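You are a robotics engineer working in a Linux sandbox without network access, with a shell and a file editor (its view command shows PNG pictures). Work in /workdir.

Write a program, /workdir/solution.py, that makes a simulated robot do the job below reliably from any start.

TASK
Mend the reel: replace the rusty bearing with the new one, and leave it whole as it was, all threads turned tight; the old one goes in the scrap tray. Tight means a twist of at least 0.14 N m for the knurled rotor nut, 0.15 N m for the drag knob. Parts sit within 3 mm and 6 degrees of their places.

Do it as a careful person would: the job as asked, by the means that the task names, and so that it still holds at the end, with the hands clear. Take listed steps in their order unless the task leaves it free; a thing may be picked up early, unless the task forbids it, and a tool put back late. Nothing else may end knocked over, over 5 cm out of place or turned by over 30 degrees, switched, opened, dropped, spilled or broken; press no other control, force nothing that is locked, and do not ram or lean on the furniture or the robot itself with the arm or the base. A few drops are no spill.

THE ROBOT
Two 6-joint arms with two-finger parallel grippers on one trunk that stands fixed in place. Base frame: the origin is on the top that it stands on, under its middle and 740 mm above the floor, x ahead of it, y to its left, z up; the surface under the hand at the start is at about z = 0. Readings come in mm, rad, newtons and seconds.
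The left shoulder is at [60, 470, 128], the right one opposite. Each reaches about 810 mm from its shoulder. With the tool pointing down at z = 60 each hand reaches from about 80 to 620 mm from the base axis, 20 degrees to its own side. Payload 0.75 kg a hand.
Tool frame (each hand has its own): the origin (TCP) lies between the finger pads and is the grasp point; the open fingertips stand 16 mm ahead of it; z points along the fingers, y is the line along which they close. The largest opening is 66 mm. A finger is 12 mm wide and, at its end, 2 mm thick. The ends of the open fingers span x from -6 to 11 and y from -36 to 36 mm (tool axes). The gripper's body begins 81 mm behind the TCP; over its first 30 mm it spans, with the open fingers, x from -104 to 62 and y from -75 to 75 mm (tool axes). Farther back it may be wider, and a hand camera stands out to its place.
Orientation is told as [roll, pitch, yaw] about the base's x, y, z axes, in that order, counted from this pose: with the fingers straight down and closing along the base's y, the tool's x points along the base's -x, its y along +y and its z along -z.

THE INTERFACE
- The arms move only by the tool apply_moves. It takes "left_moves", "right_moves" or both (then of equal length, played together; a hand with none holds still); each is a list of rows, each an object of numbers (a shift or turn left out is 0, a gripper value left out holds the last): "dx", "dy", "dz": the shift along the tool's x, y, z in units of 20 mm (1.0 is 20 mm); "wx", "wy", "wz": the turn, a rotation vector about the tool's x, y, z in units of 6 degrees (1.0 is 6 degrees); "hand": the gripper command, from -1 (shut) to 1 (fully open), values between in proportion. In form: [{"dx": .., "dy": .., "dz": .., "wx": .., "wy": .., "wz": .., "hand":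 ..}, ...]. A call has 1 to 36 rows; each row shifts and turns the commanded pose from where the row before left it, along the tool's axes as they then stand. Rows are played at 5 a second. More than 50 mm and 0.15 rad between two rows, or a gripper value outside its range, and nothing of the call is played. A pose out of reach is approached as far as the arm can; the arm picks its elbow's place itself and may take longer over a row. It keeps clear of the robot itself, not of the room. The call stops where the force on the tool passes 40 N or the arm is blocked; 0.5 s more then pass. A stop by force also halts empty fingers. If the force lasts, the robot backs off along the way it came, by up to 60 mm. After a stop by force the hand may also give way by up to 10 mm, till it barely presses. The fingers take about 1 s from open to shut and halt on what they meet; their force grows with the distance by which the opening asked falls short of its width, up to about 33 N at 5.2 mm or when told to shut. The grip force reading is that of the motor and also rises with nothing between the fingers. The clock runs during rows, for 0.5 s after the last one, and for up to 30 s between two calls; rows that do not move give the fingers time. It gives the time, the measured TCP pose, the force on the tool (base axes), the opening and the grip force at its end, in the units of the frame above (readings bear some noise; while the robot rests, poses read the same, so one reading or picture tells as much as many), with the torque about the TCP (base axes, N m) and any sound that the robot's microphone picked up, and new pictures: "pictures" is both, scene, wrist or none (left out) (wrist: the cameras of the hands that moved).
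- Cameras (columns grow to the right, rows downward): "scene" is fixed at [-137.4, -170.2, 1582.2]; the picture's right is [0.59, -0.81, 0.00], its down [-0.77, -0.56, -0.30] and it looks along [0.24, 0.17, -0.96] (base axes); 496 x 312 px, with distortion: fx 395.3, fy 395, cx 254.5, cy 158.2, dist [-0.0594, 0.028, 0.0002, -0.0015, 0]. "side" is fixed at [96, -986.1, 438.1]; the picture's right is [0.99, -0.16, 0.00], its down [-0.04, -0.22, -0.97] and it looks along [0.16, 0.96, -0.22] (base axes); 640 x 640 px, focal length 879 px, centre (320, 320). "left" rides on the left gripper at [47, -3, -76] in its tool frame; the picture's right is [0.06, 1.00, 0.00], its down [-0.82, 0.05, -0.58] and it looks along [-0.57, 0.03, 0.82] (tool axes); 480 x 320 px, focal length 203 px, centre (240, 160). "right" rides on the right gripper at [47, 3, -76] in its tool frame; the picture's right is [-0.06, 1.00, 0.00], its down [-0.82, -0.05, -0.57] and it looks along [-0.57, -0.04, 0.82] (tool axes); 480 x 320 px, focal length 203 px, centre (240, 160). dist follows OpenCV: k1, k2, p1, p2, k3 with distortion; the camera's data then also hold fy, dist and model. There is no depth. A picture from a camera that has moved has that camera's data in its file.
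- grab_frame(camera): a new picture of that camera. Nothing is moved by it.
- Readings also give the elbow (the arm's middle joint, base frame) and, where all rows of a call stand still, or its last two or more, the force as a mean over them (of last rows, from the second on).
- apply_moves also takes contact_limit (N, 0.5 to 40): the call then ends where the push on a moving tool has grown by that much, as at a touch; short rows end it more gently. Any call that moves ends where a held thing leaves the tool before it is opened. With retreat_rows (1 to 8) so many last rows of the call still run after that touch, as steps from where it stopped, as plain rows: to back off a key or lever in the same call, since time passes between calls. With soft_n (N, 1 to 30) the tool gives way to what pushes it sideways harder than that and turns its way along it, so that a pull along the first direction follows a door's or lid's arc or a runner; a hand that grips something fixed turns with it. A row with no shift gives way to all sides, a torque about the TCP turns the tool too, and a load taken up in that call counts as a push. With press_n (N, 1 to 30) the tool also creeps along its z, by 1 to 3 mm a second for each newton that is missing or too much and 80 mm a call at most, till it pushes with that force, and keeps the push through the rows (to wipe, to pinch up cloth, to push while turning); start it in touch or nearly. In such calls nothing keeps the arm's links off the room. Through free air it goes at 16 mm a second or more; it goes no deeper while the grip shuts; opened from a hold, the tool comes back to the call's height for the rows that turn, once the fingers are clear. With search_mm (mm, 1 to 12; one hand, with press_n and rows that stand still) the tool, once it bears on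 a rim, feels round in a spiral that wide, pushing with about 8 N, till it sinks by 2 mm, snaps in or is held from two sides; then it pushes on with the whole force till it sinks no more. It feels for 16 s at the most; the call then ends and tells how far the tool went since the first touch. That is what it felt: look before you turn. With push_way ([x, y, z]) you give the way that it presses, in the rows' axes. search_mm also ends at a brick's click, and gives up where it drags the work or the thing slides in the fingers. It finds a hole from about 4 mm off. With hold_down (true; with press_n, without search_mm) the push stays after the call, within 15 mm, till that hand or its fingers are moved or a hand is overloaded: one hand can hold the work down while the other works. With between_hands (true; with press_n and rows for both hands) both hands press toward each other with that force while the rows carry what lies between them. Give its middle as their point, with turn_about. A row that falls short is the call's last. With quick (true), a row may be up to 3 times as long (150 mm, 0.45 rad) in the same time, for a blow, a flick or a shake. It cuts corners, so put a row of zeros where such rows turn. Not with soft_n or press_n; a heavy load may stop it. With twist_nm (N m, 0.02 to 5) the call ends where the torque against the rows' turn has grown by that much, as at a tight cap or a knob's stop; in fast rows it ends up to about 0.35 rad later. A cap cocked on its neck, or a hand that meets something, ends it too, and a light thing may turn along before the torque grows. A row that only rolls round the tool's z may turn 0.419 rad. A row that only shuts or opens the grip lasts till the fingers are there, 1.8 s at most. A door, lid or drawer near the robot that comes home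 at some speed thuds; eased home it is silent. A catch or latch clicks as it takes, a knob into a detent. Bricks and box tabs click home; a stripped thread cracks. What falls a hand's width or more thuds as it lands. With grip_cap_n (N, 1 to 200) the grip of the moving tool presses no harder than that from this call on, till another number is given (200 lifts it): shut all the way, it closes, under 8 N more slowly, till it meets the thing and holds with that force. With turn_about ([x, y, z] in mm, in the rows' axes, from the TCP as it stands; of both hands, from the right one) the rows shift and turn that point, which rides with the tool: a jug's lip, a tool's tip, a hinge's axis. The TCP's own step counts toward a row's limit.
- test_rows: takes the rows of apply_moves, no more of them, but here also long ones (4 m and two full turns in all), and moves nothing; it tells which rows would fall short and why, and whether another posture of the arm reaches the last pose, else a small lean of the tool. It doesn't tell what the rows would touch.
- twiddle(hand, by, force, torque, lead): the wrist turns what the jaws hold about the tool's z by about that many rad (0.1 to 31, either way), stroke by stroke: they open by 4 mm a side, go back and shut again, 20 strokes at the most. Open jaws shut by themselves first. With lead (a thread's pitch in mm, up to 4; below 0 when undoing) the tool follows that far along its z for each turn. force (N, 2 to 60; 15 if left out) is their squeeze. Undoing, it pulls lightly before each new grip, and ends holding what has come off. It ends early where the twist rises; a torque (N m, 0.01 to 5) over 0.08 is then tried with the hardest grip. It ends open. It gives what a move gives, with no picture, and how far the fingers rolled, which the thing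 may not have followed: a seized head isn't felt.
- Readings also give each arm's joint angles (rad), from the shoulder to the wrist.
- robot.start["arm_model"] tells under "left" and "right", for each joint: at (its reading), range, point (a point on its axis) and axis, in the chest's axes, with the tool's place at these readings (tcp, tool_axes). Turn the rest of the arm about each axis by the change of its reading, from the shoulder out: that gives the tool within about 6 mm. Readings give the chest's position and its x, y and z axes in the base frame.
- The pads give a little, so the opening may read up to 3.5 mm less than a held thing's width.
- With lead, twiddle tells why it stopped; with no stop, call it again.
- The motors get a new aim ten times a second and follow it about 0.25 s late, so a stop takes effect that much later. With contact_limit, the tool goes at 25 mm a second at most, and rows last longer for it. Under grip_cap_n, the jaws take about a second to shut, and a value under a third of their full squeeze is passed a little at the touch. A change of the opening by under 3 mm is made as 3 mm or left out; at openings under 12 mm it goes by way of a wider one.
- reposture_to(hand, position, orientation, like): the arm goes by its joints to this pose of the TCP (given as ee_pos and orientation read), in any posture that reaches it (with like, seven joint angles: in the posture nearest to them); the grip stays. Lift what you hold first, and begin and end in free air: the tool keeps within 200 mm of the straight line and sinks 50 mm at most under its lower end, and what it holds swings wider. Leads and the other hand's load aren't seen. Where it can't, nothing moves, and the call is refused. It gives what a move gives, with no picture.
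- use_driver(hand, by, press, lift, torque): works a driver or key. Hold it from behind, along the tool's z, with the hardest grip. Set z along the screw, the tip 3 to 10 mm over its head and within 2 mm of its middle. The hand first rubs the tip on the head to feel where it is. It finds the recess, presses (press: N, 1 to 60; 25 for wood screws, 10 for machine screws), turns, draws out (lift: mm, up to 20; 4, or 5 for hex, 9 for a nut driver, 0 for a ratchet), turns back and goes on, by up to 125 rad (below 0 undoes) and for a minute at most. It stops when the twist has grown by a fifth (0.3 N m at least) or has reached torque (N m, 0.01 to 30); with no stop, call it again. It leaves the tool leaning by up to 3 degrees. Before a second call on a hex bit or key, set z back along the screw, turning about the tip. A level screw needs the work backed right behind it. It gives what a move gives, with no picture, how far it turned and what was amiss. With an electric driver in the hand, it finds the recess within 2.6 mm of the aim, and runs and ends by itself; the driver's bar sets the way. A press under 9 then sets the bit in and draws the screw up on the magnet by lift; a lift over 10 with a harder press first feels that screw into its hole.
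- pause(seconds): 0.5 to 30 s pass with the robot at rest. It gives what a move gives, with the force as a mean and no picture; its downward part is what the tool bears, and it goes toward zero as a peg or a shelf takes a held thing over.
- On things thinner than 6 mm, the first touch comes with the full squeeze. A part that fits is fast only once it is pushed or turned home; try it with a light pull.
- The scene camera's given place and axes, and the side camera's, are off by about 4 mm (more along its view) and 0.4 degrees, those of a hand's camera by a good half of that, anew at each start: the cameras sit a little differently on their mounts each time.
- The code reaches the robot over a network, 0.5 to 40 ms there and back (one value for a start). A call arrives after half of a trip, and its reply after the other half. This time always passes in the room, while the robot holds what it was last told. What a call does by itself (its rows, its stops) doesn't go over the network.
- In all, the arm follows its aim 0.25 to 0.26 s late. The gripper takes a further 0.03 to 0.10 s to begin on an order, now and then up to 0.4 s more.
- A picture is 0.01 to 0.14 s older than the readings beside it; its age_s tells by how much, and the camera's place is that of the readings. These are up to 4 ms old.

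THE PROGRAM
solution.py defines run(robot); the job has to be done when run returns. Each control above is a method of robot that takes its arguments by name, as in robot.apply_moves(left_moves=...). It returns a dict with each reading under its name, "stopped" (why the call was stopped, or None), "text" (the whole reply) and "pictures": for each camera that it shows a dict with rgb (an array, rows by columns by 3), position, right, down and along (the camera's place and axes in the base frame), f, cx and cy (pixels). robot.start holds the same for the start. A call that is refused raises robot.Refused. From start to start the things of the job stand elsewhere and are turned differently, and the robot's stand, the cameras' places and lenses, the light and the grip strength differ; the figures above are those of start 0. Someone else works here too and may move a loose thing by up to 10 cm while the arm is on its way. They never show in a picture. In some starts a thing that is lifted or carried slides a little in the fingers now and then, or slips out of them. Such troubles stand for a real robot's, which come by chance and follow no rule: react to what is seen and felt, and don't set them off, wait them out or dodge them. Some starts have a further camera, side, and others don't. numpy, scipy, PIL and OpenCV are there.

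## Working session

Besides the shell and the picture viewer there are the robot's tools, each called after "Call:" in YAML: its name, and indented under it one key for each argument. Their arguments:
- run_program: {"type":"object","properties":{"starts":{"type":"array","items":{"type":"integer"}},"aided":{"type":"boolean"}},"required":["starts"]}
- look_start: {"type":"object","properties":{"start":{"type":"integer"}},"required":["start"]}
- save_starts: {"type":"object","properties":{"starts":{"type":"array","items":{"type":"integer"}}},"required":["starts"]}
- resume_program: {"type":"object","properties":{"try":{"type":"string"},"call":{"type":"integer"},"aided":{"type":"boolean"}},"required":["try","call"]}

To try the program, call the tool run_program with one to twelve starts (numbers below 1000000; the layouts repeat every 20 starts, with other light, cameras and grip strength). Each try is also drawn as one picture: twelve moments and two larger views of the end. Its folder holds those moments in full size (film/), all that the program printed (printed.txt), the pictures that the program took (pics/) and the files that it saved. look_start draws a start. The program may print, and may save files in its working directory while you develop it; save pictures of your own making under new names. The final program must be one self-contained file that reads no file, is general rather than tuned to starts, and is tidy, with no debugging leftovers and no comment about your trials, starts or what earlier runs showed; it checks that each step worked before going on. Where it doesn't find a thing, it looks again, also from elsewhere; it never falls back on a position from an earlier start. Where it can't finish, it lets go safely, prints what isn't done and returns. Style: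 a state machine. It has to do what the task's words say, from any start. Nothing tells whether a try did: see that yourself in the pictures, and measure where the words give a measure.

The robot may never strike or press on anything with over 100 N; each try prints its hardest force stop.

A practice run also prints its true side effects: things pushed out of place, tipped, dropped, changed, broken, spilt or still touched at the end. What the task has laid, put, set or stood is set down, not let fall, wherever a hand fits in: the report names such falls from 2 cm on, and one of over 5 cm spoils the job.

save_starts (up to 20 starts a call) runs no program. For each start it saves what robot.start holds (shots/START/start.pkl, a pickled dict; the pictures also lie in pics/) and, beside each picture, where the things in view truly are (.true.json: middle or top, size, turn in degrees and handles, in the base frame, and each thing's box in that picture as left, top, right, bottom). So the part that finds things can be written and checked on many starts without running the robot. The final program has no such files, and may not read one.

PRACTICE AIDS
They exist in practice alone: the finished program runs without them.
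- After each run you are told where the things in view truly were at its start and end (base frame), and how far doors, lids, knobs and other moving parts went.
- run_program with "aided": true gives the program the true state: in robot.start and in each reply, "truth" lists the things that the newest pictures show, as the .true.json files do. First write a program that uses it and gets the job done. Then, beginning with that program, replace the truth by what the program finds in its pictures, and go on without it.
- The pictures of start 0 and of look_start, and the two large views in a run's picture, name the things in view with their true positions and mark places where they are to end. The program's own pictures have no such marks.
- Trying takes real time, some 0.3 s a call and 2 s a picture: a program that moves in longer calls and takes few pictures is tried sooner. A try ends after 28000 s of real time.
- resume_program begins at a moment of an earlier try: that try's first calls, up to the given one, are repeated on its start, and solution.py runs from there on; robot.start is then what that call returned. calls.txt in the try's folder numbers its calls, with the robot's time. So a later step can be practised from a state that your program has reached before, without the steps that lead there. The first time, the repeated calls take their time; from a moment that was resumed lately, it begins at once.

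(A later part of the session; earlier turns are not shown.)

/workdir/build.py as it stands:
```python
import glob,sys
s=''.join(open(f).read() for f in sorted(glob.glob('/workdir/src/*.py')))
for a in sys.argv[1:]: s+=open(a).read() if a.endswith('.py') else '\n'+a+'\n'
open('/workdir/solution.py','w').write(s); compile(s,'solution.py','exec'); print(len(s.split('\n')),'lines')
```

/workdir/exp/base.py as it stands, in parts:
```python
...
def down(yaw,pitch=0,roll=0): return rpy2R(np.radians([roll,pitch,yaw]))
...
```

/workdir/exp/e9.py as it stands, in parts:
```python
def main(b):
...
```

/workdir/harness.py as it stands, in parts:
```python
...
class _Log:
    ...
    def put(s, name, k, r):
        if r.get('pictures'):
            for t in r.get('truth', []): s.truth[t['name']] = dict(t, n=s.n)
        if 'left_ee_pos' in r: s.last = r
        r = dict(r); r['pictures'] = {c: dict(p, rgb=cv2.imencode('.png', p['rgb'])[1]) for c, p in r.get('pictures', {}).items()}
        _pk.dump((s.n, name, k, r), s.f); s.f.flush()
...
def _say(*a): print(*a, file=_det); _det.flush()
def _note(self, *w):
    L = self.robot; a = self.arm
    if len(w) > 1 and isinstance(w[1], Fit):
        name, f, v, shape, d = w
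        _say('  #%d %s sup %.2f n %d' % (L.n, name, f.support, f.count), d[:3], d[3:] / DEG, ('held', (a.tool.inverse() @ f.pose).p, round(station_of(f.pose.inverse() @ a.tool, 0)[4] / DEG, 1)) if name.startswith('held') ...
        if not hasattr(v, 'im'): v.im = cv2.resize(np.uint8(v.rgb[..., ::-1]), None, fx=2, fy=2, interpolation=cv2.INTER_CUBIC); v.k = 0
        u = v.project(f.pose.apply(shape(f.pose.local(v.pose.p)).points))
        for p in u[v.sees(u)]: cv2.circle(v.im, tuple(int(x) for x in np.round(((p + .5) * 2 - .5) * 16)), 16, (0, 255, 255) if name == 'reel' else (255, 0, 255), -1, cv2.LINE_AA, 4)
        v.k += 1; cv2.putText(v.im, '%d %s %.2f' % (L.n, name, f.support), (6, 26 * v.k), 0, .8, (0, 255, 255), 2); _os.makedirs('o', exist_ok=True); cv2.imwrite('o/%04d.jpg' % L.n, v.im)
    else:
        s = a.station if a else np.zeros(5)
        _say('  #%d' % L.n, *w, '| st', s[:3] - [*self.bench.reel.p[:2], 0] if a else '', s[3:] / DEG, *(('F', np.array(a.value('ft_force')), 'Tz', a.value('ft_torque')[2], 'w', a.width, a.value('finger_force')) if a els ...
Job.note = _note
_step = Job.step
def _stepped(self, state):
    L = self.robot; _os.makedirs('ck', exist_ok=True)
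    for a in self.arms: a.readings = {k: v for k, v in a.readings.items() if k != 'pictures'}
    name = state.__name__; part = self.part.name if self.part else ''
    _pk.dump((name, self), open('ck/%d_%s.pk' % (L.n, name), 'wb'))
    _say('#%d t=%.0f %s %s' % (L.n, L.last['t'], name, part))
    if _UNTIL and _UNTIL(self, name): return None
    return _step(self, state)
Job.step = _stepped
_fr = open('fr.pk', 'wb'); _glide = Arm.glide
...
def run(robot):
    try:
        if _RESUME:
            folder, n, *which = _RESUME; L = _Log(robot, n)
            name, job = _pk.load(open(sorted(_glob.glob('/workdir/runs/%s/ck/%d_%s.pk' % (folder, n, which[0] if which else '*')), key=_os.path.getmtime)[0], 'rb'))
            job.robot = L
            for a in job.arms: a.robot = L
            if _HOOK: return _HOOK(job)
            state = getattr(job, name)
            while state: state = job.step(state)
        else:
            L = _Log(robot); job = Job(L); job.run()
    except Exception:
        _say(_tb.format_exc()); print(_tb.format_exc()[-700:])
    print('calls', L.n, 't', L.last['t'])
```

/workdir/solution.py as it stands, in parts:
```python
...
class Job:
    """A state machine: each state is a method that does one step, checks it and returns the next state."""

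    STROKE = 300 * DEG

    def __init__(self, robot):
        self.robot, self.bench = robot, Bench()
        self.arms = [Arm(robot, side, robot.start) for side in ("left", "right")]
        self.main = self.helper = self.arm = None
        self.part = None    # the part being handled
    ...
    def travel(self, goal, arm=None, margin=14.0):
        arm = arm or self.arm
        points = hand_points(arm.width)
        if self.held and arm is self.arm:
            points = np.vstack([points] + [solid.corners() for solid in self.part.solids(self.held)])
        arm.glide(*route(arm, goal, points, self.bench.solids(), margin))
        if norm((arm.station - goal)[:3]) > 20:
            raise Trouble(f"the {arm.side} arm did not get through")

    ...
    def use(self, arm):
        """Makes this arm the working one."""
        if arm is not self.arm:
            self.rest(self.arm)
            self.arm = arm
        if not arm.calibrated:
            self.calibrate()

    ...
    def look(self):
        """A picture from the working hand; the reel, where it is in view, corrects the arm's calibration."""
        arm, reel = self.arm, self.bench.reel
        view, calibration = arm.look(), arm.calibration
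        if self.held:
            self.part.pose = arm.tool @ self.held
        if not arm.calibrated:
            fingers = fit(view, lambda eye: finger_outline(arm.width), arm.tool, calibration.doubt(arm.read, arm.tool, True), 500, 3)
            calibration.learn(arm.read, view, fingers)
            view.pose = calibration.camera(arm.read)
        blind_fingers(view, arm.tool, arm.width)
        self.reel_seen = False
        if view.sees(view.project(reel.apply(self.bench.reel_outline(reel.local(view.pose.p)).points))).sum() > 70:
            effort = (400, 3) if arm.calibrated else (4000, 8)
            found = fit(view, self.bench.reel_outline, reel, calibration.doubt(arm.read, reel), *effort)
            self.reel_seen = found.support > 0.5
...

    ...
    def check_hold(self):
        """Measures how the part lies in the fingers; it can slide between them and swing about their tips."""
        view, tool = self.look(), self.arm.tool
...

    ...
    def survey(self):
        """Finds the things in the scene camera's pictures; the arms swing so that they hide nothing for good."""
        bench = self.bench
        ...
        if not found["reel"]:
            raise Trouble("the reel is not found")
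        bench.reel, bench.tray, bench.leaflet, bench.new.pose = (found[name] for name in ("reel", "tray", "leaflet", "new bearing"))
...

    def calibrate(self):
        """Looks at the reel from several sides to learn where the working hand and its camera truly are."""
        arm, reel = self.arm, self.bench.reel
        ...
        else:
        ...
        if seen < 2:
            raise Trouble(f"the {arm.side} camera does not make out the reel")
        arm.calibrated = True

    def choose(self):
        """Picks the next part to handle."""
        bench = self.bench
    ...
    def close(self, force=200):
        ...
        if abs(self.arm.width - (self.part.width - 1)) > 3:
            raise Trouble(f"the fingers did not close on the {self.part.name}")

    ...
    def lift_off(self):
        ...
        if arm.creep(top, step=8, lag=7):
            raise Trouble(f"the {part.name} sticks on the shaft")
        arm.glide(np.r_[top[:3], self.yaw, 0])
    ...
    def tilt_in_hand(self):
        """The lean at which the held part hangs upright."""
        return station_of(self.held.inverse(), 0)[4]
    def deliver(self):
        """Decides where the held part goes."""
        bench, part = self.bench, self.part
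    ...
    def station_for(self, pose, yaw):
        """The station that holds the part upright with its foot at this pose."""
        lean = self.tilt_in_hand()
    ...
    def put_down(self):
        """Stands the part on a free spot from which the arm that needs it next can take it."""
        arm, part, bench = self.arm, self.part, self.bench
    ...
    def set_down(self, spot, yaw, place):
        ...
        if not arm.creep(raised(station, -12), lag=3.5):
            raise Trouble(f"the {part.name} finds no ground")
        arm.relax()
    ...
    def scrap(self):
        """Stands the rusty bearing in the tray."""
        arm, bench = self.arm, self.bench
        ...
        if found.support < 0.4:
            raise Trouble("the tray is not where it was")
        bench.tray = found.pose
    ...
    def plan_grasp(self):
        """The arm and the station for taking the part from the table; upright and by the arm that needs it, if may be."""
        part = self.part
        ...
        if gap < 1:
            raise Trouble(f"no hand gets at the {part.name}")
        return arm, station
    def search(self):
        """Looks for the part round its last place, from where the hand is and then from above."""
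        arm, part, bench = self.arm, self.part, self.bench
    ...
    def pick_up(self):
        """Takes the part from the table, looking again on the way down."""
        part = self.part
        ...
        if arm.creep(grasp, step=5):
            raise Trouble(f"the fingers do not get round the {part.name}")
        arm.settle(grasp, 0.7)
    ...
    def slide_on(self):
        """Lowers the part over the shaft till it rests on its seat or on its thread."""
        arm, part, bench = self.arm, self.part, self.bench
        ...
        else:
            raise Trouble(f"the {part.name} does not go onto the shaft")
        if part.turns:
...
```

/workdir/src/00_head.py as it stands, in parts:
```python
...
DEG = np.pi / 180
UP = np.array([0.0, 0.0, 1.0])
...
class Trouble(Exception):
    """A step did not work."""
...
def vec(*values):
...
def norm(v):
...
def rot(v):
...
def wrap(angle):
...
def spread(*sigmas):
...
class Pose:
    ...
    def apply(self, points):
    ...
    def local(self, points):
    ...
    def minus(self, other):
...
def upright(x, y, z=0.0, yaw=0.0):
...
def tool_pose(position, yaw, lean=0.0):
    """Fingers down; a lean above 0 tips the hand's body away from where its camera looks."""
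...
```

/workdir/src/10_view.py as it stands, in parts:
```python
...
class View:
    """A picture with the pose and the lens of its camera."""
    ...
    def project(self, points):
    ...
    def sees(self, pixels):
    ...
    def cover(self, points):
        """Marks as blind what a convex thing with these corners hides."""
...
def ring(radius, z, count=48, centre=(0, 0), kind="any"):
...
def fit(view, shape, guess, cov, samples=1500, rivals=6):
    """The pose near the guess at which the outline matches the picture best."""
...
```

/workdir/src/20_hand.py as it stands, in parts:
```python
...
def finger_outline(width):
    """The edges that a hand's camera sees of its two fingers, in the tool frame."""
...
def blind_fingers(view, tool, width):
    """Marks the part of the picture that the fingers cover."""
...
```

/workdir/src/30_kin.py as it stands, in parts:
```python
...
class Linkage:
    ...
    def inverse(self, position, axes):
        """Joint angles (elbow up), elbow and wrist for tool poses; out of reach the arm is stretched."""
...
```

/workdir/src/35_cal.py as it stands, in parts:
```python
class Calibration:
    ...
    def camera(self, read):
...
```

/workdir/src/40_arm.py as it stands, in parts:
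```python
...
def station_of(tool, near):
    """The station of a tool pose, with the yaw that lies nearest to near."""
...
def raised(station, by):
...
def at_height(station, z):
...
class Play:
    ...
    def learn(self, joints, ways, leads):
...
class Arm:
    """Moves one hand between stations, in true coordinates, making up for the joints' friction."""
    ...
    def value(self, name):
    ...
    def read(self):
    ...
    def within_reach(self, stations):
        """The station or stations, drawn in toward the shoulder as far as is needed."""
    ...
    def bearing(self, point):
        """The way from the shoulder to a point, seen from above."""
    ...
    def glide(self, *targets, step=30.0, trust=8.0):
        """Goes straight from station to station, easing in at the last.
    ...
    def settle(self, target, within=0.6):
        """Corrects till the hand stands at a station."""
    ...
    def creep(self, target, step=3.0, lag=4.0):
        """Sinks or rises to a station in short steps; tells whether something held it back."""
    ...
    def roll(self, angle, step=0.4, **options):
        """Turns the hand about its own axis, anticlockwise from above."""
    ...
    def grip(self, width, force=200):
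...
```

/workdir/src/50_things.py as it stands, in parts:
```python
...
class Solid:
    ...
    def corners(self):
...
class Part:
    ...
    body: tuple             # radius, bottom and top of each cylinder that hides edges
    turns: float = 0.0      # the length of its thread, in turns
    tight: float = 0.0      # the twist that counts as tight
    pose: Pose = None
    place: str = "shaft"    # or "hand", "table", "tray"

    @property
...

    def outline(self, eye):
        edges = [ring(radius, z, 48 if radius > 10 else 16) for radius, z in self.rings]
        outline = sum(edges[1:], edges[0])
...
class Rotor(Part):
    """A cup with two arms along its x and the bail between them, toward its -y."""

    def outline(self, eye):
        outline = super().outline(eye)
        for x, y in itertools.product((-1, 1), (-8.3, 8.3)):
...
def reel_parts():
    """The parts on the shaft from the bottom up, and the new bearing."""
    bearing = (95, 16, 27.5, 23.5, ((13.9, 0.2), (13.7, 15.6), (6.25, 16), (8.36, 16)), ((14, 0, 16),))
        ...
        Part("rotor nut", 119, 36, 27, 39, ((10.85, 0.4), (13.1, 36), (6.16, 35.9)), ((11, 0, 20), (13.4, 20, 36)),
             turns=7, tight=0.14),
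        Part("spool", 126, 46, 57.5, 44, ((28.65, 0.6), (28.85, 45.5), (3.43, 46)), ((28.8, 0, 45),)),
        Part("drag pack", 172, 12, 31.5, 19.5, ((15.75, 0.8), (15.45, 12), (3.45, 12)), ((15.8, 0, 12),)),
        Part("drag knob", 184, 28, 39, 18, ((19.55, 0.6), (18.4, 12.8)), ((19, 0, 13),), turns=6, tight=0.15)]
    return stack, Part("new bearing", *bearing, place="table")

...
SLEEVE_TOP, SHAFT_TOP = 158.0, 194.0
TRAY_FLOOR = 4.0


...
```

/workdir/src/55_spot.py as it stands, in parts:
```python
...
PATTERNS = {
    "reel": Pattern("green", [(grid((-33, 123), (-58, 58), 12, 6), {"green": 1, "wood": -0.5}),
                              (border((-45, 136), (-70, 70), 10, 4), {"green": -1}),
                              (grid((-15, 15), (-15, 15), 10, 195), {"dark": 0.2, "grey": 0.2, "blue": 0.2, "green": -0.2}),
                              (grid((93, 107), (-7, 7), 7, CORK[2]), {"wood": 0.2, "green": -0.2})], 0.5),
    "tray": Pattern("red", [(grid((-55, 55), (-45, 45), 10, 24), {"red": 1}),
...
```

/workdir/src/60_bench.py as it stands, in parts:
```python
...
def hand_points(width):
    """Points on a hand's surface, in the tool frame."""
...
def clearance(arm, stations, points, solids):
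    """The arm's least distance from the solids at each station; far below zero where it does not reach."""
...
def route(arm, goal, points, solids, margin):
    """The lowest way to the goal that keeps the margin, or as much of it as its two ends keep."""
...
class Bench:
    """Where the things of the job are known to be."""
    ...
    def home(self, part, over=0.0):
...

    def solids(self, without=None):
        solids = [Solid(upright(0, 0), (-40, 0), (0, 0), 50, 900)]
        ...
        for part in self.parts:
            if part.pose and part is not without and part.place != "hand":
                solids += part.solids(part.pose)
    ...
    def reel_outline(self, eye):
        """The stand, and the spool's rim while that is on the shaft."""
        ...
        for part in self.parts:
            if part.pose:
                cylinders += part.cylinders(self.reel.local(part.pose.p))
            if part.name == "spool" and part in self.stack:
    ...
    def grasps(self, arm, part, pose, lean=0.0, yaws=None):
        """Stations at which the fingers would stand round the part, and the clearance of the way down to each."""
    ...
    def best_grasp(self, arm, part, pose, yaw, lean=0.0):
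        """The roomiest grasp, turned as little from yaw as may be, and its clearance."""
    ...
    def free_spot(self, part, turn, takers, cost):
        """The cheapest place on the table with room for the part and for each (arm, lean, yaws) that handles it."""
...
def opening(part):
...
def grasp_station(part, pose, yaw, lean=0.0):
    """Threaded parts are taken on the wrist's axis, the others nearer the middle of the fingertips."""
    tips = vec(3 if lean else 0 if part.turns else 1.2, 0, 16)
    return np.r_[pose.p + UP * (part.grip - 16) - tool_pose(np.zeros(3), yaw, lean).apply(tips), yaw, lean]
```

View /workdir/v/a.jpg

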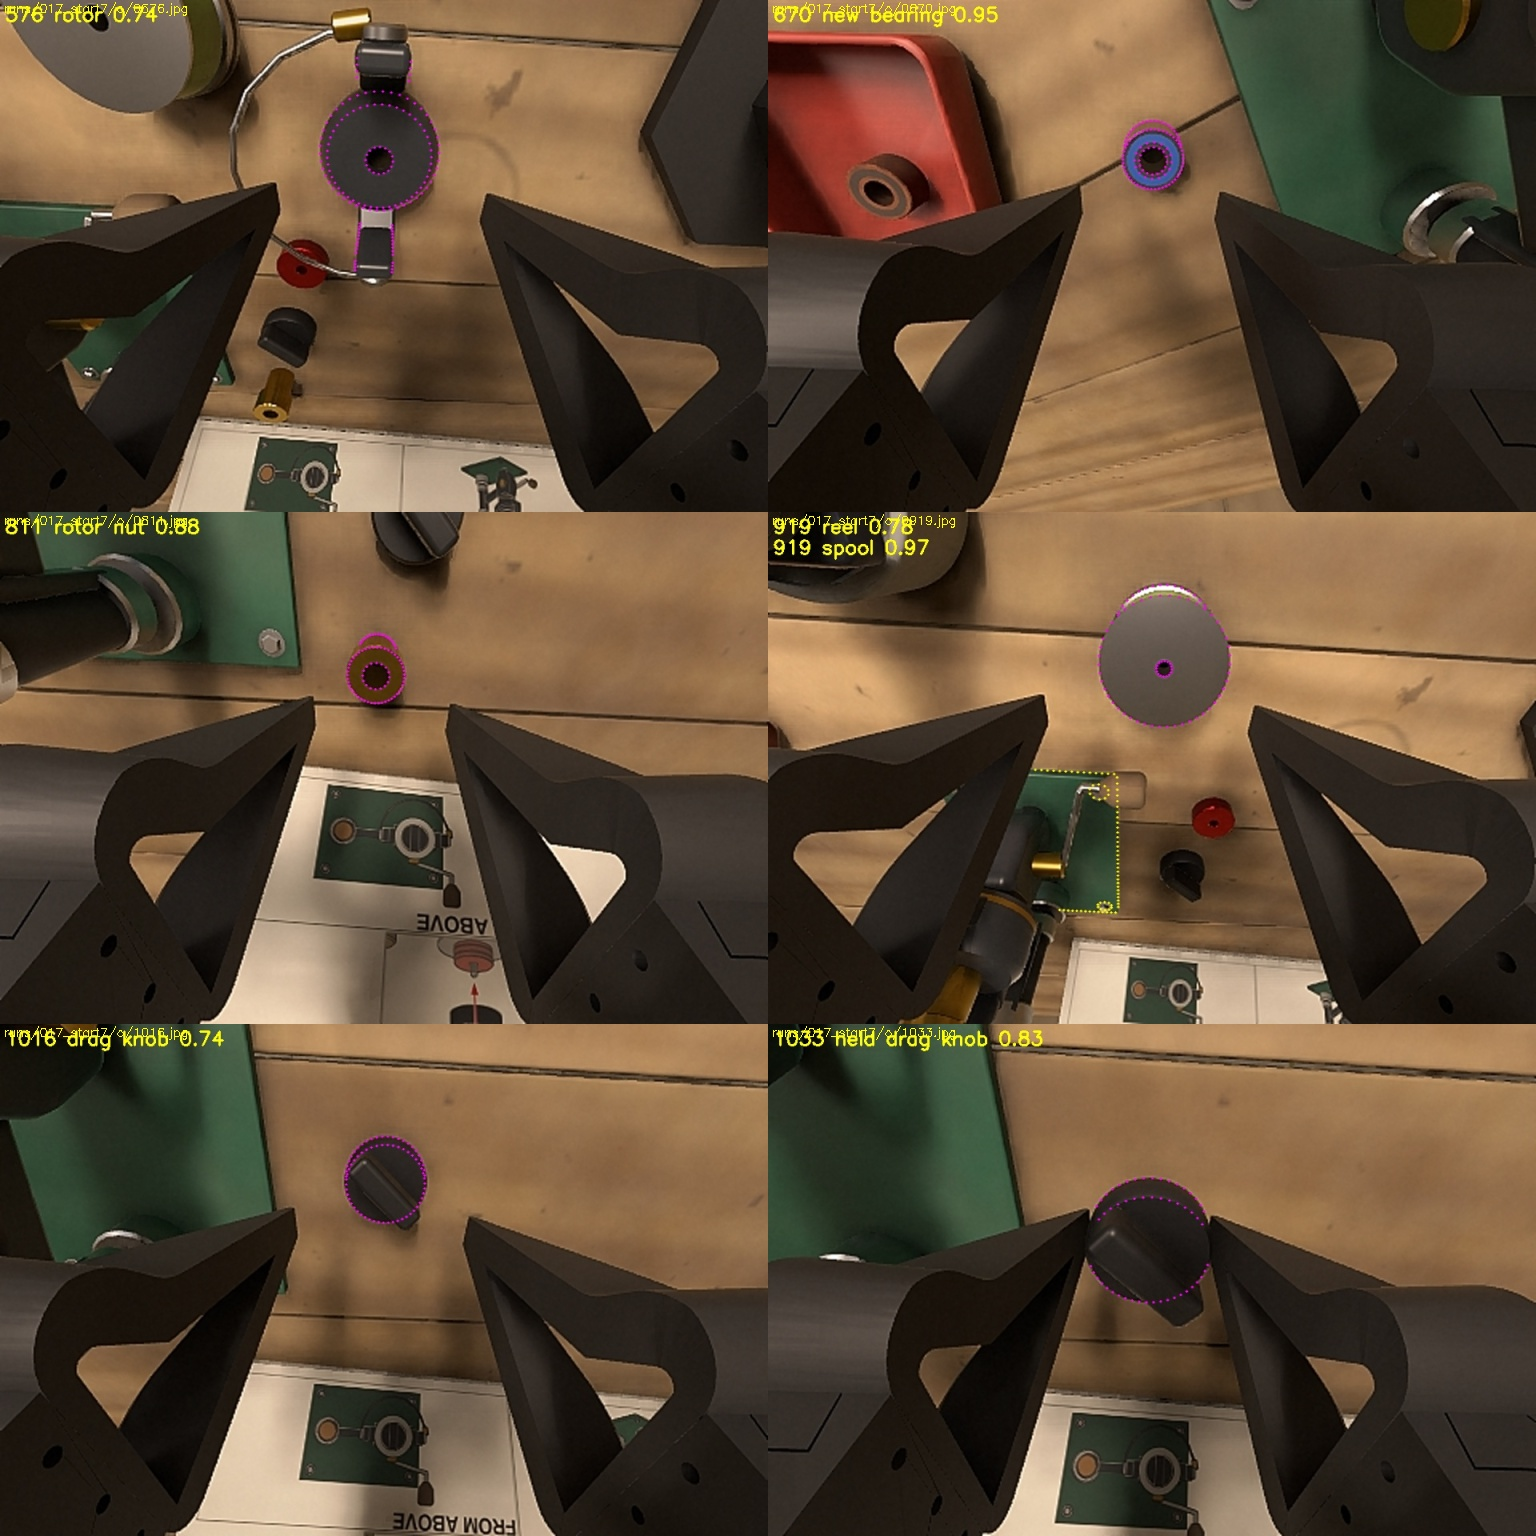

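```bash
cd /workdir; cat > src/70_job.py <<'E'


# ---------------------------------------------------------------- the job

class Job:
    """A state machine: each state is a method that does one step, checks it and returns the next state."""

    STROKE = 300 * DEG
    TWIST = 0.3         # N m, read at the wrist: well over what counts as tight, with the wrist's friction
    PATIENCE = 12       # so often a part may be taken in hand
    MISHAPS = 25        # so many steps may go wrong

    def __init__(self, robot):
        self.robot, self.bench = robot, Bench()
        self.arms = [Arm(robot, side, robot.start) for side in ("left", "right")]
        self.main = self.helper = self.arm = None
        self.part = None    # the part being handled
        self.held = None    # its pose in the tool frame while it is held
        self.yaw = 0.0      # the hand's yaw for work on the shaft
        self.mishaps = 0

    def run(self, state=None):
        state = state or self.survey
        while state:
            try:
                state = self.step(state)
            except (Trouble, self.robot.Refused) as trouble:
                print(f"{state.__name__}: {trouble}")
                self.mishaps += 1
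                if state == self.give_up:
                    break
                state = self.recover if self.mishaps < self.MISHAPS and self.arm else self.give_up

    def step(self, state):
        return state()

    # -------------------------------------------------- moving

    def travel(self, goal, arm=None, margin=14.0):
        arm = arm or self.arm
        points = hand_points(arm.width)
        if self.held and arm is self.arm:
            points = np.vstack([points] + [solid.corners() for solid in self.part.solids(self.held)])
        arm.glide(*route(arm, goal, points, self.bench.solids(), margin))
        if norm((arm.station - goal)[:3]) > 20:
            raise Trouble(f"the {arm.side} arm did not get through")

    def rest(self, arm, swing=0.0):
        x, y, _ = arm.linkage.shoulder
        swing = -np.sign(y) * swing
        self.travel(vec(x + 250 * np.cos(swing), y + 250 * np.sin(swing), 330, swing, 0), arm, margin=30)

    def use(self, arm):
        """Makes this arm the working one."""
        if arm is not self.arm:
            self.rest(self.arm)
            self.arm = arm
        if not arm.calibrated:
            self.calibrate()

    def on_axis(self, z, yaw=None):
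        return vec(*self.bench.reel.p[:2], z, self.yaw if yaw is None else yaw, 0)

    def at_shaft(self, point):
        return norm((point - self.bench.reel.p)[:2]) < 10 and point[2] > 80

    def rise(self):
        """Draws the hand straight up, out of whatever it is among."""
        here = self.arm.station
        z = SHAFT_TOP + 32 if self.at_shaft(here[:3]) else 90
        self.arm.glide(self.arm.within_reach(at_height(here, max(z, here[2] + 10))), step=10)

    def close(self, force=200):
        self.arm.grip(0, force)
        if not self.part.fits(self.arm.width):
            raise Trouble(f"the fingers did not close on the {self.part.name}")

    def release(self):
        self.held = None
        self.arm.grip(opening(self.part))

    def take_thread(self, yaw, force):
        """Rolls the open hand to this yaw and takes the threaded part anew."""
        arm, part = self.arm, self.part
        if arm.width < opening(part) - 4:
            self.release()
        arm.roll(yaw - arm.station[3])
        arm.settle(self.on_axis(part.pose.p[2] + part.grip, yaw), 1.0)
        self.close(force)

    def turn_thread(self, angle, **options):
        """Turns the held part, anticlockwise from above; tells whether the twist ended that."""
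        arm, part = self.arm, self.part
        before = arm.station[3]
        ended = arm.roll(angle, **options)
        over = part.pose.p[2] - part.seat + PITCH * (arm.station[3] - before) / (2 * np.pi)
        part.pose = self.bench.home(part, np.clip(over, 0, part.thread))
        return ended

    # -------------------------------------------------- looking

    def look(self):
        """A picture from the working hand; the reel, where it is in view, corrects the arm's calibration."""
        arm, reel = self.arm, self.bench.reel
        view, calibration = arm.look(), arm.calibration
        if self.held:
            self.part.pose = arm.tool @ self.held
        if not arm.calibrated:
            fingers = fit(view, lambda eye: finger_outline(arm.width), arm.tool, calibration.doubt(arm.read, arm.tool, True), 500, 3)
            calibration.learn(arm.read, view, fingers)
            view.pose = calibration.camera(arm.read)
        blind_fingers(view, arm.tool, arm.width)
        self.reel_seen = False
        if view.sees(view.project(reel.apply(self.bench.reel_outline(reel.local(view.pose.p)).points))).sum() > 70:
            effort = (400, 3) if arm.calibrated else (4000, 8)
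            found = fit(view, self.bench.reel_outline, reel, calibration.doubt(arm.read, reel), *effort)
            self.reel_seen = found.support > 0.5
            before = arm.tool
            if self.reel_seen:
                calibration.learn(arm.read, view, found, reel)
                view.pose = calibration.camera(arm.read)
            self.note("reel", found, view, self.bench.reel_outline, arm.tool.minus(before))
        return view

    def note(self, *what):
        pass

    def sight(self, view, guess, cov):
        """The pose of the part, which stands still near the guess, or None."""
        part = self.part
        found = fit(view, part.outline, guess, cov + self.arm.calibration.doubt(self.arm.read, guess), 1500, 6)
        self.note(part.name, found, view, part.outline, found.pose.minus(guess))
        return found.pose if found.support > 0.55 and found.count > 30 else None

    def check_hold(self):
        """Measures how the part lies in the fingers; it can slide between them and swing about their tips."""
        part, view, tool = self.part, self.look(), self.arm.tool
        if not part.fits(self.arm.width):
            raise Trouble(f"the {part.name} has left the fingers")
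        guess = tool @ self.held
        ways = np.kron(np.eye(2), tool.R)
        ways[:3, 4] = np.cross(tool.R[:, 1], guess.p - tool.apply(16 * UP))
        fits = []
        for slide, swing, samples in ((2, 3 * DEG, 1500), (5, 12 * DEG, 6000)):
            cov = ways @ spread(slide, 0.4, slide, 0.5 * DEG, swing, part.keyed * 2 * DEG + 1e-3) @ ways.T
            fits.append(fit(view, part.outline, guess, cov, samples, 6))
            self.note("held " + part.name, fits[-1], view, part.outline, fits[-1].pose.minus(guess))
            if fits[-1].support > 0.7:
                break
        found = max(fits, key=lambda found: found.merit)
        if found.support < 0.45:
            raise Trouble(f"the {part.name} is not made out in the fingers")
        self.held, part.pose = tool.inverse() @ found.pose, found.pose

    def sight_on_shaft(self, doubt=3.0):
        """Looks from above the shaft how far over its seat the part stands; None if it is not seen."""
        arm, part = self.arm, self.part
        above = self.on_axis(max(SHAFT_TOP, part.pose.p[2] + part.height) + 30, arm.station[3])
        arm.glide(above, step=12) if self.at_shaft(arm.station[:3]) else self.travel(np.r_[above[:3], self.yaw, 0])
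        arm.settle(np.r_[above[:3], arm.station[3], 0], 1.5)
        pose = self.sight(self.look(), part.pose, spread(0.4, 0.4, doubt, DEG, DEG, part.keyed * 3 * DEG + 1e-3))
        return pose and pose.p[2] - part.seat

    # -------------------------------------------------- states

    def survey(self):
        """Finds the things in the scene camera's pictures; the arms swing so that they hide nothing for good."""
        bench = self.bench
        picture = dict(self.robot.start["pictures"]["scene"])
        for swing in (0, 70 * DEG, 35 * DEG):
            for arm in self.arms:
                self.rest(arm, swing)
            picture["rgb"] = np.maximum(picture["rgb"], self.robot.grab_frame(camera="scene")["pictures"]["scene"]["rgb"])
            if swing:
                view = View(picture)
                found = {name: pattern.spot(view) for name, pattern in PATTERNS.items()}
                if all(found.values()):
                    break
        if not found["reel"]:
            raise Trouble("the reel is not found")
        bench.reel, bench.tray, bench.leaflet, bench.new.pose = (found[name] for name in ("reel", "tray", "leaflet", "new bearing"))
        for part in bench.stack:
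            part.pose = bench.home(part)
        bench.reel = fit(view, bench.reel_outline, bench.reel, spread(6, 6, 0.01, 1e-4, 1e-4, 4 * DEG), 500, 4).pose
        for part in bench.stack:
            part.pose = bench.home(part)
        self.main, self.helper = sorted(self.arms, key=lambda arm: norm(arm.linkage.shoulder - bench.reel.p))
        self.arm = self.helper
        way, turn = self.main.bearing(bench.reel.p), np.arctan2(bench.reel.R[1, 0], bench.reel.R[0, 0])
        self.yaw = way + wrap(2 * (turn - way)) / 2
        self.use(self.main)
        return self.choose

    def calibrate(self):
        """Looks at the reel from several sides to learn where the working hand and its camera truly are."""
        arm, reel = self.arm, self.bench.reel
        way = arm.bearing(reel.p)
        if arm is self.main:
            views = ((30, 310, 0), (0, 280, 130), (0, 280, -130), (150, 170, 0), (0, 260, -50), (0, 250, 60))
        else:
            views = ((130, 290, 0), (150, 220, 40), (180, 140, -30), (180, 140, 25))
        arm.grip(66)
        seen = 0
        for back, z, turn in views:
            station = arm.within_reach(vec(*reel.p[:2] - back * vec(np.cos(way), np.sin(way)), z, way + turn * DEG, 0))
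            if clearance(arm, station[None], hand_points(66), self.bench.solids())[0] > 15:
                self.travel(station, margin=14 if seen else 35)
                self.look()
                seen += self.reel_seen
        if seen < 2:
            raise Trouble(f"the {arm.side} camera does not make out the reel")
        arm.calibrated = True

    def choose(self):
        """Picks the next part to handle."""
        bench = self.bench
        lost = [part for part in bench.parts if part.place == "lost"]
        if lost:
            self.part, state = lost[0], self.search
        elif bench.old.place == "shaft" or bench.stack and not bench.stack[-1].home:
            self.part, state = bench.stack[-1], self.reach_round
        elif bench.old.place != "tray":
            self.part, state = bench.old, self.pick_up
        elif bench.stack != bench.whole:
            self.part, state = bench.whole[len(bench.stack)], self.pick_up
        else:
            return self.withdraw
        self.part.handled += 1
        return state if self.part.handled <= self.PATIENCE else self.give_up

    def reach_round(self):
        """Brings the open fingers down round the topmost part on the shaft."""
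        self.use(self.main)
        arm, part = self.arm, self.part
        self.release()
        over = self.sight_on_shaft()
        if over is None and not part.home:
            part.place = "lost"
            self.bench.stack.remove(part)
            return self.choose
        grasp = grasp_station(part, part.pose, self.yaw)
        arm.glide(at_height(grasp, part.pose.p[2] + part.top + 24), step=10)
        arm.settle(at_height(grasp, arm.station[2]), 0.8)
        if arm.creep(grasp, step=6, lag=5):
            raise Trouble(f"the fingers do not get round the {part.name}")
        arm.settle(grasp, 0.7)
        if part.thread and part.pose.p[2] < part.seat + part.thread + 4:
            return self.unscrew if self.bench.old.place == "shaft" else self.screw_on
        self.close()
        return self.lift_off

    def unscrew(self):
        """Undoes the whole length of the thread, stroke by stroke."""
        part = self.part
        first = self.arm.bearing(self.bench.reel.p) - self.STROKE / 2
        turns = max(part.seat + part.thread - part.pose.p[2], 0) / PITCH + 0.5
        part.home = False
        for stroke in range(int(np.ceil(turns * 2 * np.pi / self.STROKE))):
            self.take_thread(first, 25 if stroke else 200)
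            self.turn_thread(self.STROKE)
            self.note("stroke", stroke)
        self.close()
        return self.lift_off

    def lift_off(self):
        """Draws the part up off the shaft; a thread that still holds it is undone further."""
        arm, part, bench = self.arm, self.part, self.bench
        self.held = self.held or arm.tool.inverse() @ part.pose
        foot = arm.tool.apply(self.held.p)
        top = raised(arm.station, max(SHAFT_TOP + 16 - foot[2], 10))
        top[:2] += bench.reel.p[:2] - foot[:2]
        part.home = False
        if part.thread and arm.creep(raised(top, arm.station[2] + 10 - top[2]), step=2.5, lag=3.5):
            raise Trouble(f"the thread still holds the {part.name}")
        bench.take(part)
        if arm.creep(top, step=8, lag=7):
            raise Trouble(f"the {part.name} sticks on the shaft")
        arm.glide(np.r_[top[:3], self.yaw, 0])
        self.check_hold()
        return self.deliver

    def tilt_in_hand(self):
        """The lean at which the held part hangs upright."""
        return station_of(self.held.inverse(), 0)[4]

    def deliver(self):
        """Decides where the held part goes."""
        bench, part = self.bench, self.part
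        if part is bench.old:
            return self.scrap if self.reaches_tray(self.arm, self.tilt_in_hand()) else self.put_down
        if bench.next_part() is part and self.arm is self.main and abs(self.tilt_in_hand()) < 5 * DEG:
            return self.slide_on
        return self.put_down

    def tray_floor(self):
        return self.bench.tray @ upright(0, 0, TRAY_FLOOR)

    def reaches_tray(self, arm, lean=0.0):
        return self.bench.grasps(arm, self.bench.old, self.tray_floor(), lean)[1].max() > 6

    def station_for(self, pose, yaw):
        """The station that holds the part upright with its foot at this pose."""
        lean = self.tilt_in_hand()
        return np.r_[pose.p - tool_pose(np.zeros(3), yaw, lean).apply(self.held.p), yaw, lean]

    def put_down(self):
        """Stands the part on a free spot from which the arm that needs it next can take it."""
        arm, part, bench = self.arm, self.part, self.bench
        lean, turn = self.tilt_in_hand(), np.arctan2(bench.reel.R[1, 0], bench.reel.R[0, 0])
        lean *= abs(lean) > 5 * DEG
        if part in (bench.old, bench.new):
            taker = self.main if part is bench.new or self.reaches_tray(self.main) else self.helper
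            spot = bench.free_spot(part, turn, [(arm, lean, None), (taker, 0, None)],
                                   lambda spots: np.maximum(*(norm(spots - a.linkage.shoulder) for a in (arm, taker)))
                                   if arm is not taker else norm(spots - part.pose.p))
            yaw = bench.best_grasp(arm, part, spot, arm.station[3], lean)[0][3]
        else:
            yaw, side = self.yaw, np.sign(arm.linkage.shoulder[1])
            spot = bench.free_spot(part, turn, [(arm, lean, [yaw]), (self.main, 0, [yaw])],
                                   lambda spots: norm(spots - bench.reel.p) + 3 * np.maximum(80 - side * spots[:, 1], 0))
        self.set_down(spot, yaw, "table")
        return self.choose

    def set_down(self, spot, yaw, place):
        arm, part = self.arm, self.part
        self.travel(raised(self.station_for(spot, yaw), 45))
        self.check_hold()
        station = self.station_for(spot, yaw)
        arm.glide(raised(station, 14), step=10)
        if not arm.creep(raised(station, -12), lag=3.5):
            raise Trouble(f"the {part.name} finds no ground")
        self.note("down", (arm.tool @ self.held).minus(spot))
        foot = arm.tool.apply(self.held.p)
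        part.pose, part.place = Pose(vec(*foot[:2], spot.p[2]), spot.R), place
        self.release()
        arm.glide(raised(arm.station, 25), step=8)
        arm.glide(raised(station, Bench.HOVER))
        pose = self.sight(self.look(), part.pose, self.standing(2))
        part.pose, part.place = pose or part.pose, place if pose else "lost"

    def standing(self, doubt, turn=4 * DEG):
        return spread(doubt, doubt, 1, 0.3 * DEG, 0.3 * DEG, self.part.keyed * turn + 1e-3)

    def scrap(self):
        """Stands the rusty bearing in the tray."""
        arm, bench = self.arm, self.bench
        station = bench.best_grasp(arm, self.part, self.tray_floor(), arm.station[3], self.tilt_in_hand())[0]
        self.travel(arm.within_reach(at_height(station, 150)))
        view = self.look()
        found = fit(view, tray_outline, bench.tray, spread(5, 5, 1, 0.3 * DEG, 0.3 * DEG, 4 * DEG) + arm.calibration.doubt(arm.read, bench.tray))
        self.note("tray", found, view, tray_outline, found.pose.minus(bench.tray))
        if found.support < 0.4:
            raise Trouble("the tray is not where it was")
        bench.tray = found.pose
        self.set_down(self.tray_floor(), station[3], "tray")
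        return self.choose

    def plan_grasp(self):
        """The arm and the station for taking the part from the table; upright and by the arm that needs it, if may be."""
        part = self.part
        first = self.helper if part is self.bench.old and not self.reaches_tray(self.main) else self.main
        second = self.helper if first is self.main else self.main
        options = []
        for arm, lean in itertools.product((first, second), vec(0, 15, -15, 25, -25, 35, -35) * DEG):
            yaw = self.yaw if arm is self.main else arm.bearing(part.pose.p)
            station, gap = self.bench.best_grasp(arm, part, part.pose, yaw, lean)
            options.append((min(gap, 9) - 3 * (arm is second or lean != 0) - 2 * abs(lean) - 0.3 * (arm is second), arm, station, gap))
            if options[0][0] >= 9:
                break
        _, arm, station, gap = max(options, key=lambda option: option[0])
        self.note("grasp", arm.side, station, gap)
        if gap < 1:
            raise Trouble(f"no hand gets at the {part.name}")
        return arm, station

    def search(self):
        """Looks for the part round its last place, from where the hand is and then from above."""
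        arm, part, bench = self.arm, self.part, self.bench
        last = upright(*part.pose.p[:2], 0, part.pose.minus(upright(0, 0))[5])
        for turn in (None, 0, 60, -60):
            if turn is not None:
                self.travel(arm.within_reach(vec(*last.p[:2], 240, arm.bearing(last.p) + turn * DEG, 0)))
            view = self.look()
            for other in bench.parts:
                if other is not part and other.pose:
                    view.cover(other.solids(other.pose)[0].corners())
            found = fit(view, part.outline, last, self.standing(55, 15 * DEG), 20000, 12)
            self.note("search", found, view, part.outline, found.pose.minus(last))
            if found.support > 0.7 and found.count > 40:
                part.pose, part.place = found.pose, "table"
                return self.choose
        return self.give_up

    def pick_up(self):
        """Takes the part from the table, looking again on the way down."""
        part = self.part
        arm, grasp = self.plan_grasp()
        self.use(arm)
        self.release()
        for height, doubt in ((Bench.HOVER, 5), (part.top + 26 - part.grip, 2)):
            goal = raised(grasp, height)
            self.travel(goal) if doubt > 2 else arm.glide(goal, step=12)
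            pose = self.sight(self.look(), part.pose, self.standing(doubt))
            if not pose:
                part.place = "lost"
                return self.choose
            turn = wrap(pose.minus(part.pose)[5])
            part.pose = pose
            grasp = grasp_station(part, pose, grasp[3] + turn, grasp[4])
        arm.settle(at_height(grasp, arm.station[2]), 0.8)
        if arm.creep(grasp, step=5):
            raise Trouble(f"the fingers do not get round the {part.name}")
        arm.settle(grasp, 0.7)
        self.close()
        self.held = arm.tool.inverse() @ Pose(part.pose.p, rot(UP * pose.minus(upright(0, 0))[5]))
        self.held.p[1] = 0
        self.bench.take(part)
        arm.glide(raised(grasp, 40), step=10)
        self.check_hold()
        return self.deliver

    def slide_on(self):
        """Lowers the part over the shaft till it rests on its seat or on its thread."""
        arm, part, bench = self.arm, self.part, self.bench
        self.travel(self.station_for(bench.reel @ upright(0, 0, SHAFT_TOP + 16), self.yaw))
        self.check_hold()
        rest, rise = part.seat + part.thread, -6
        for radius, angle in [(0, 0)] + list(itertools.product((1.3, 2.6), vec(0, 180, 60, 240, 120, 300) * DEG)):
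            if abs(self.tilt_in_hand()) > 9 * DEG:
                break
            goal = self.station_for(bench.home(part, -10), self.yaw) + radius * vec(np.cos(angle), np.sin(angle), 0, 0, 0)
            arm.settle(at_height(goal, arm.station[2] + rise), 0.5)
            arm.creep(goal)
            self.note("slide", radius, arm.tool.apply(self.held.p) - bench.home(part).p)
            if arm.tool.apply(self.held.p)[2] > rest + 2:
                self.check_hold()
            if arm.tool.apply(self.held.p)[2] < rest + 3.5:
                bench.mount(part, part.thread)
                return self.screw_on if part.thread else self.let_go
            rise = 5
        raise Trouble(f"the {part.name} does not go onto the shaft")

    def screw_on(self):
        """Runs the part down its thread, with a grip so light that it slips at the seat."""
        arm, part = self.arm, self.part
        first = arm.bearing(self.bench.reel.p) + self.STROKE / 2
        for stroke in range(int(part.thread / PITCH * 2)):
            if not self.held:
                self.take_thread(first, 15)
            over = part.pose.p[2] - part.seat
            if over > part.thread - 1.3 * PITCH or not over:
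                arm.glide(self.on_axis(arm.station[2] - 2, arm.station[3]), trust=0)
            ended = self.turn_thread(first - self.STROKE - arm.station[3], twist_nm=0.13, step=0.4 if over > 2 * PITCH else 0.17)
            self.note("screw", stroke, ended, over)
            self.release()
            if ended:
                return self.tighten
        raise Trouble(f"the {part.name} does not draw tight")

    def tighten(self):
        """Turns on by degrees with a firm grip till the twist is reached."""
        arm, part = self.arm, self.part
        self.take_thread(self.yaw, 28)
        twists = []
        for _ in range(30):
            self.turn_thread(-1.5 * DEG)
            twists.append(arm.value("ft_torque")[2])
            if np.mean(twists[-2:]) > self.TWIST and len(twists) > 1:
                self.note("tight", twists, part.pose.p[2] - part.seat)
                part.pose = self.bench.home(part)
                return self.let_go
        self.note("not tight", twists)
        return self.screw_on

    def let_go(self):
        """Opens the fingers, rises and sees whether the part is at its place."""
        part = self.part
        self.release()
        over = self.sight_on_shaft()
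        part.home = over is not None and over < 4.5
        if over is not None and not part.home:
            part.pose = self.bench.home(part, over)
        return self.choose

    def recover(self):
        """Gets the hand clear after a step that went wrong, and sees what has become of the part."""
        arm, part = self.arm, self.part
        if part and part.place == "hand":
            arm.grip(0)
            part.pose = arm.tool @ self.held
            if part.fits(arm.width):
                if self.at_shaft(part.pose.p) and arm.creep(raised(arm.station, max(SHAFT_TOP + 16 - part.pose.p[2], 5)), step=5, lag=7):
                    self.bench.mount(part, arm.tool.apply(self.held.p)[2] - part.seat)
                    return self.recover
                self.rise()
                return self.put_down
            part.place = "lost"
        if part:
            self.release()
        self.rise()
        return self.choose

    def withdraw(self):
        self.rest(self.arm)
        print("The reel is whole again, with the new bearing in it and the rusty one in the tray.")

    def give_up(self):
        """Says what is left undone, sets down what is held and draws back."""
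        print("Not done:", "; ".join(self.bench.undone()))
        if self.held and self.part.place == "hand":
            self.put_down()
        if self.arm:
            self.arm.grip(66)
            self.rise()
            self.rest(self.arm)


def run(robot):
    Job(robot).run()
E
python - <<'E'
s=open('src/50_things.py').read()
s=s.replace('''    turns: float = 0.0      # the length of its thread, in turns
    tight: float = 0.0      # the twist that counts as tight
    pose: Pose = None
    place: str = "shaft"    # or "hand", "table", "tray"
''','''    thread: float = 0.0     # the length of its thread
    pose: Pose = None
    place: str = "shaft"    # or "hand", "table", "tray", "lost"
    home: bool = True       # on its seat, and tight if it has a thread
    handled: int = 0
    keyed = False           # whether its turn about the shaft matters
''')
s=s.replace('''    def outline(self, eye):
        edges = [ring(''','''    def fits(self, width):
        """Whether fingers that have shut to this width can be holding it."""
        return abs(width - (self.width - 1)) < 3

    def outline(self, eye):
        edges = [ring(''')
s=s.replace('''toward its -y."""
''','''toward its -y."""

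    keyed = True
''')
s=s.replace("turns=7, tight=0.14","thread=6.5").replace("turns=6, tight=0.15","thread=6").replace('place="table")','place="table", home=False)')
s=s.replace("TRAY_FLOOR = 4.0","TRAY_FLOOR = 4.0\nPITCH = 1.0")
open('src/50_things.py','w').write(s)
s=open('src/60_bench.py').read()
s=s.replace("part.turns","part.thread")
s=s.replace('''    def solids(self, without=None):''','''    def take(self, part):
        """Notes that the part is in a hand."""
        self.stack = [other for other in self.stack if other is not part]
        part.place, part.home = "hand", False

    def mount(self, part, over):
        """Notes that the part is on the shaft, so far over its seat."""
        self.stack.append(part)
        part.place, part.pose = "shaft", self.home(part, over)

    def next_part(self):
        """The part that is to go onto the shaft now, if any is."""
        return self.whole[len(self.stack)] if self.old.place == "tray" and self.stack != self.whole else None

    def undone(self):
        return (["the rusty bearing is not in the tray"] * (self.old.place != "tray")
                + [f"the {part.name} is not at its place" + " and tight" * (part.thread > 0)
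                   for part in self.whole if not part.home])

    def solids(self, without=None):''')
s=s.replace('''part is not without and part.place != "hand":''','''part is not without and part.place not in ("hand", "lost"):''')
s=s.replace('''            if part.pose:
                cylinders''','''            if part.pose and part.place != "lost":
                cylinders''')
open('src/60_bench.py','w').write(s)
h=open('harness.py').read()
h=h.replace('''            state = getattr(job, name)
            while state: state = job.step(state)
''','''            job.run(getattr(job, name))
''')
h=h.replace('''    return _step(self, state)
''','''    try: return _step(self, state)
    except Exception as e: _say('  #%d TROUBLE' % L.n, e); raise
''')
open('harness.py','w').write(h)
E
python build.py harness.py
```

```text
1654 lines
```

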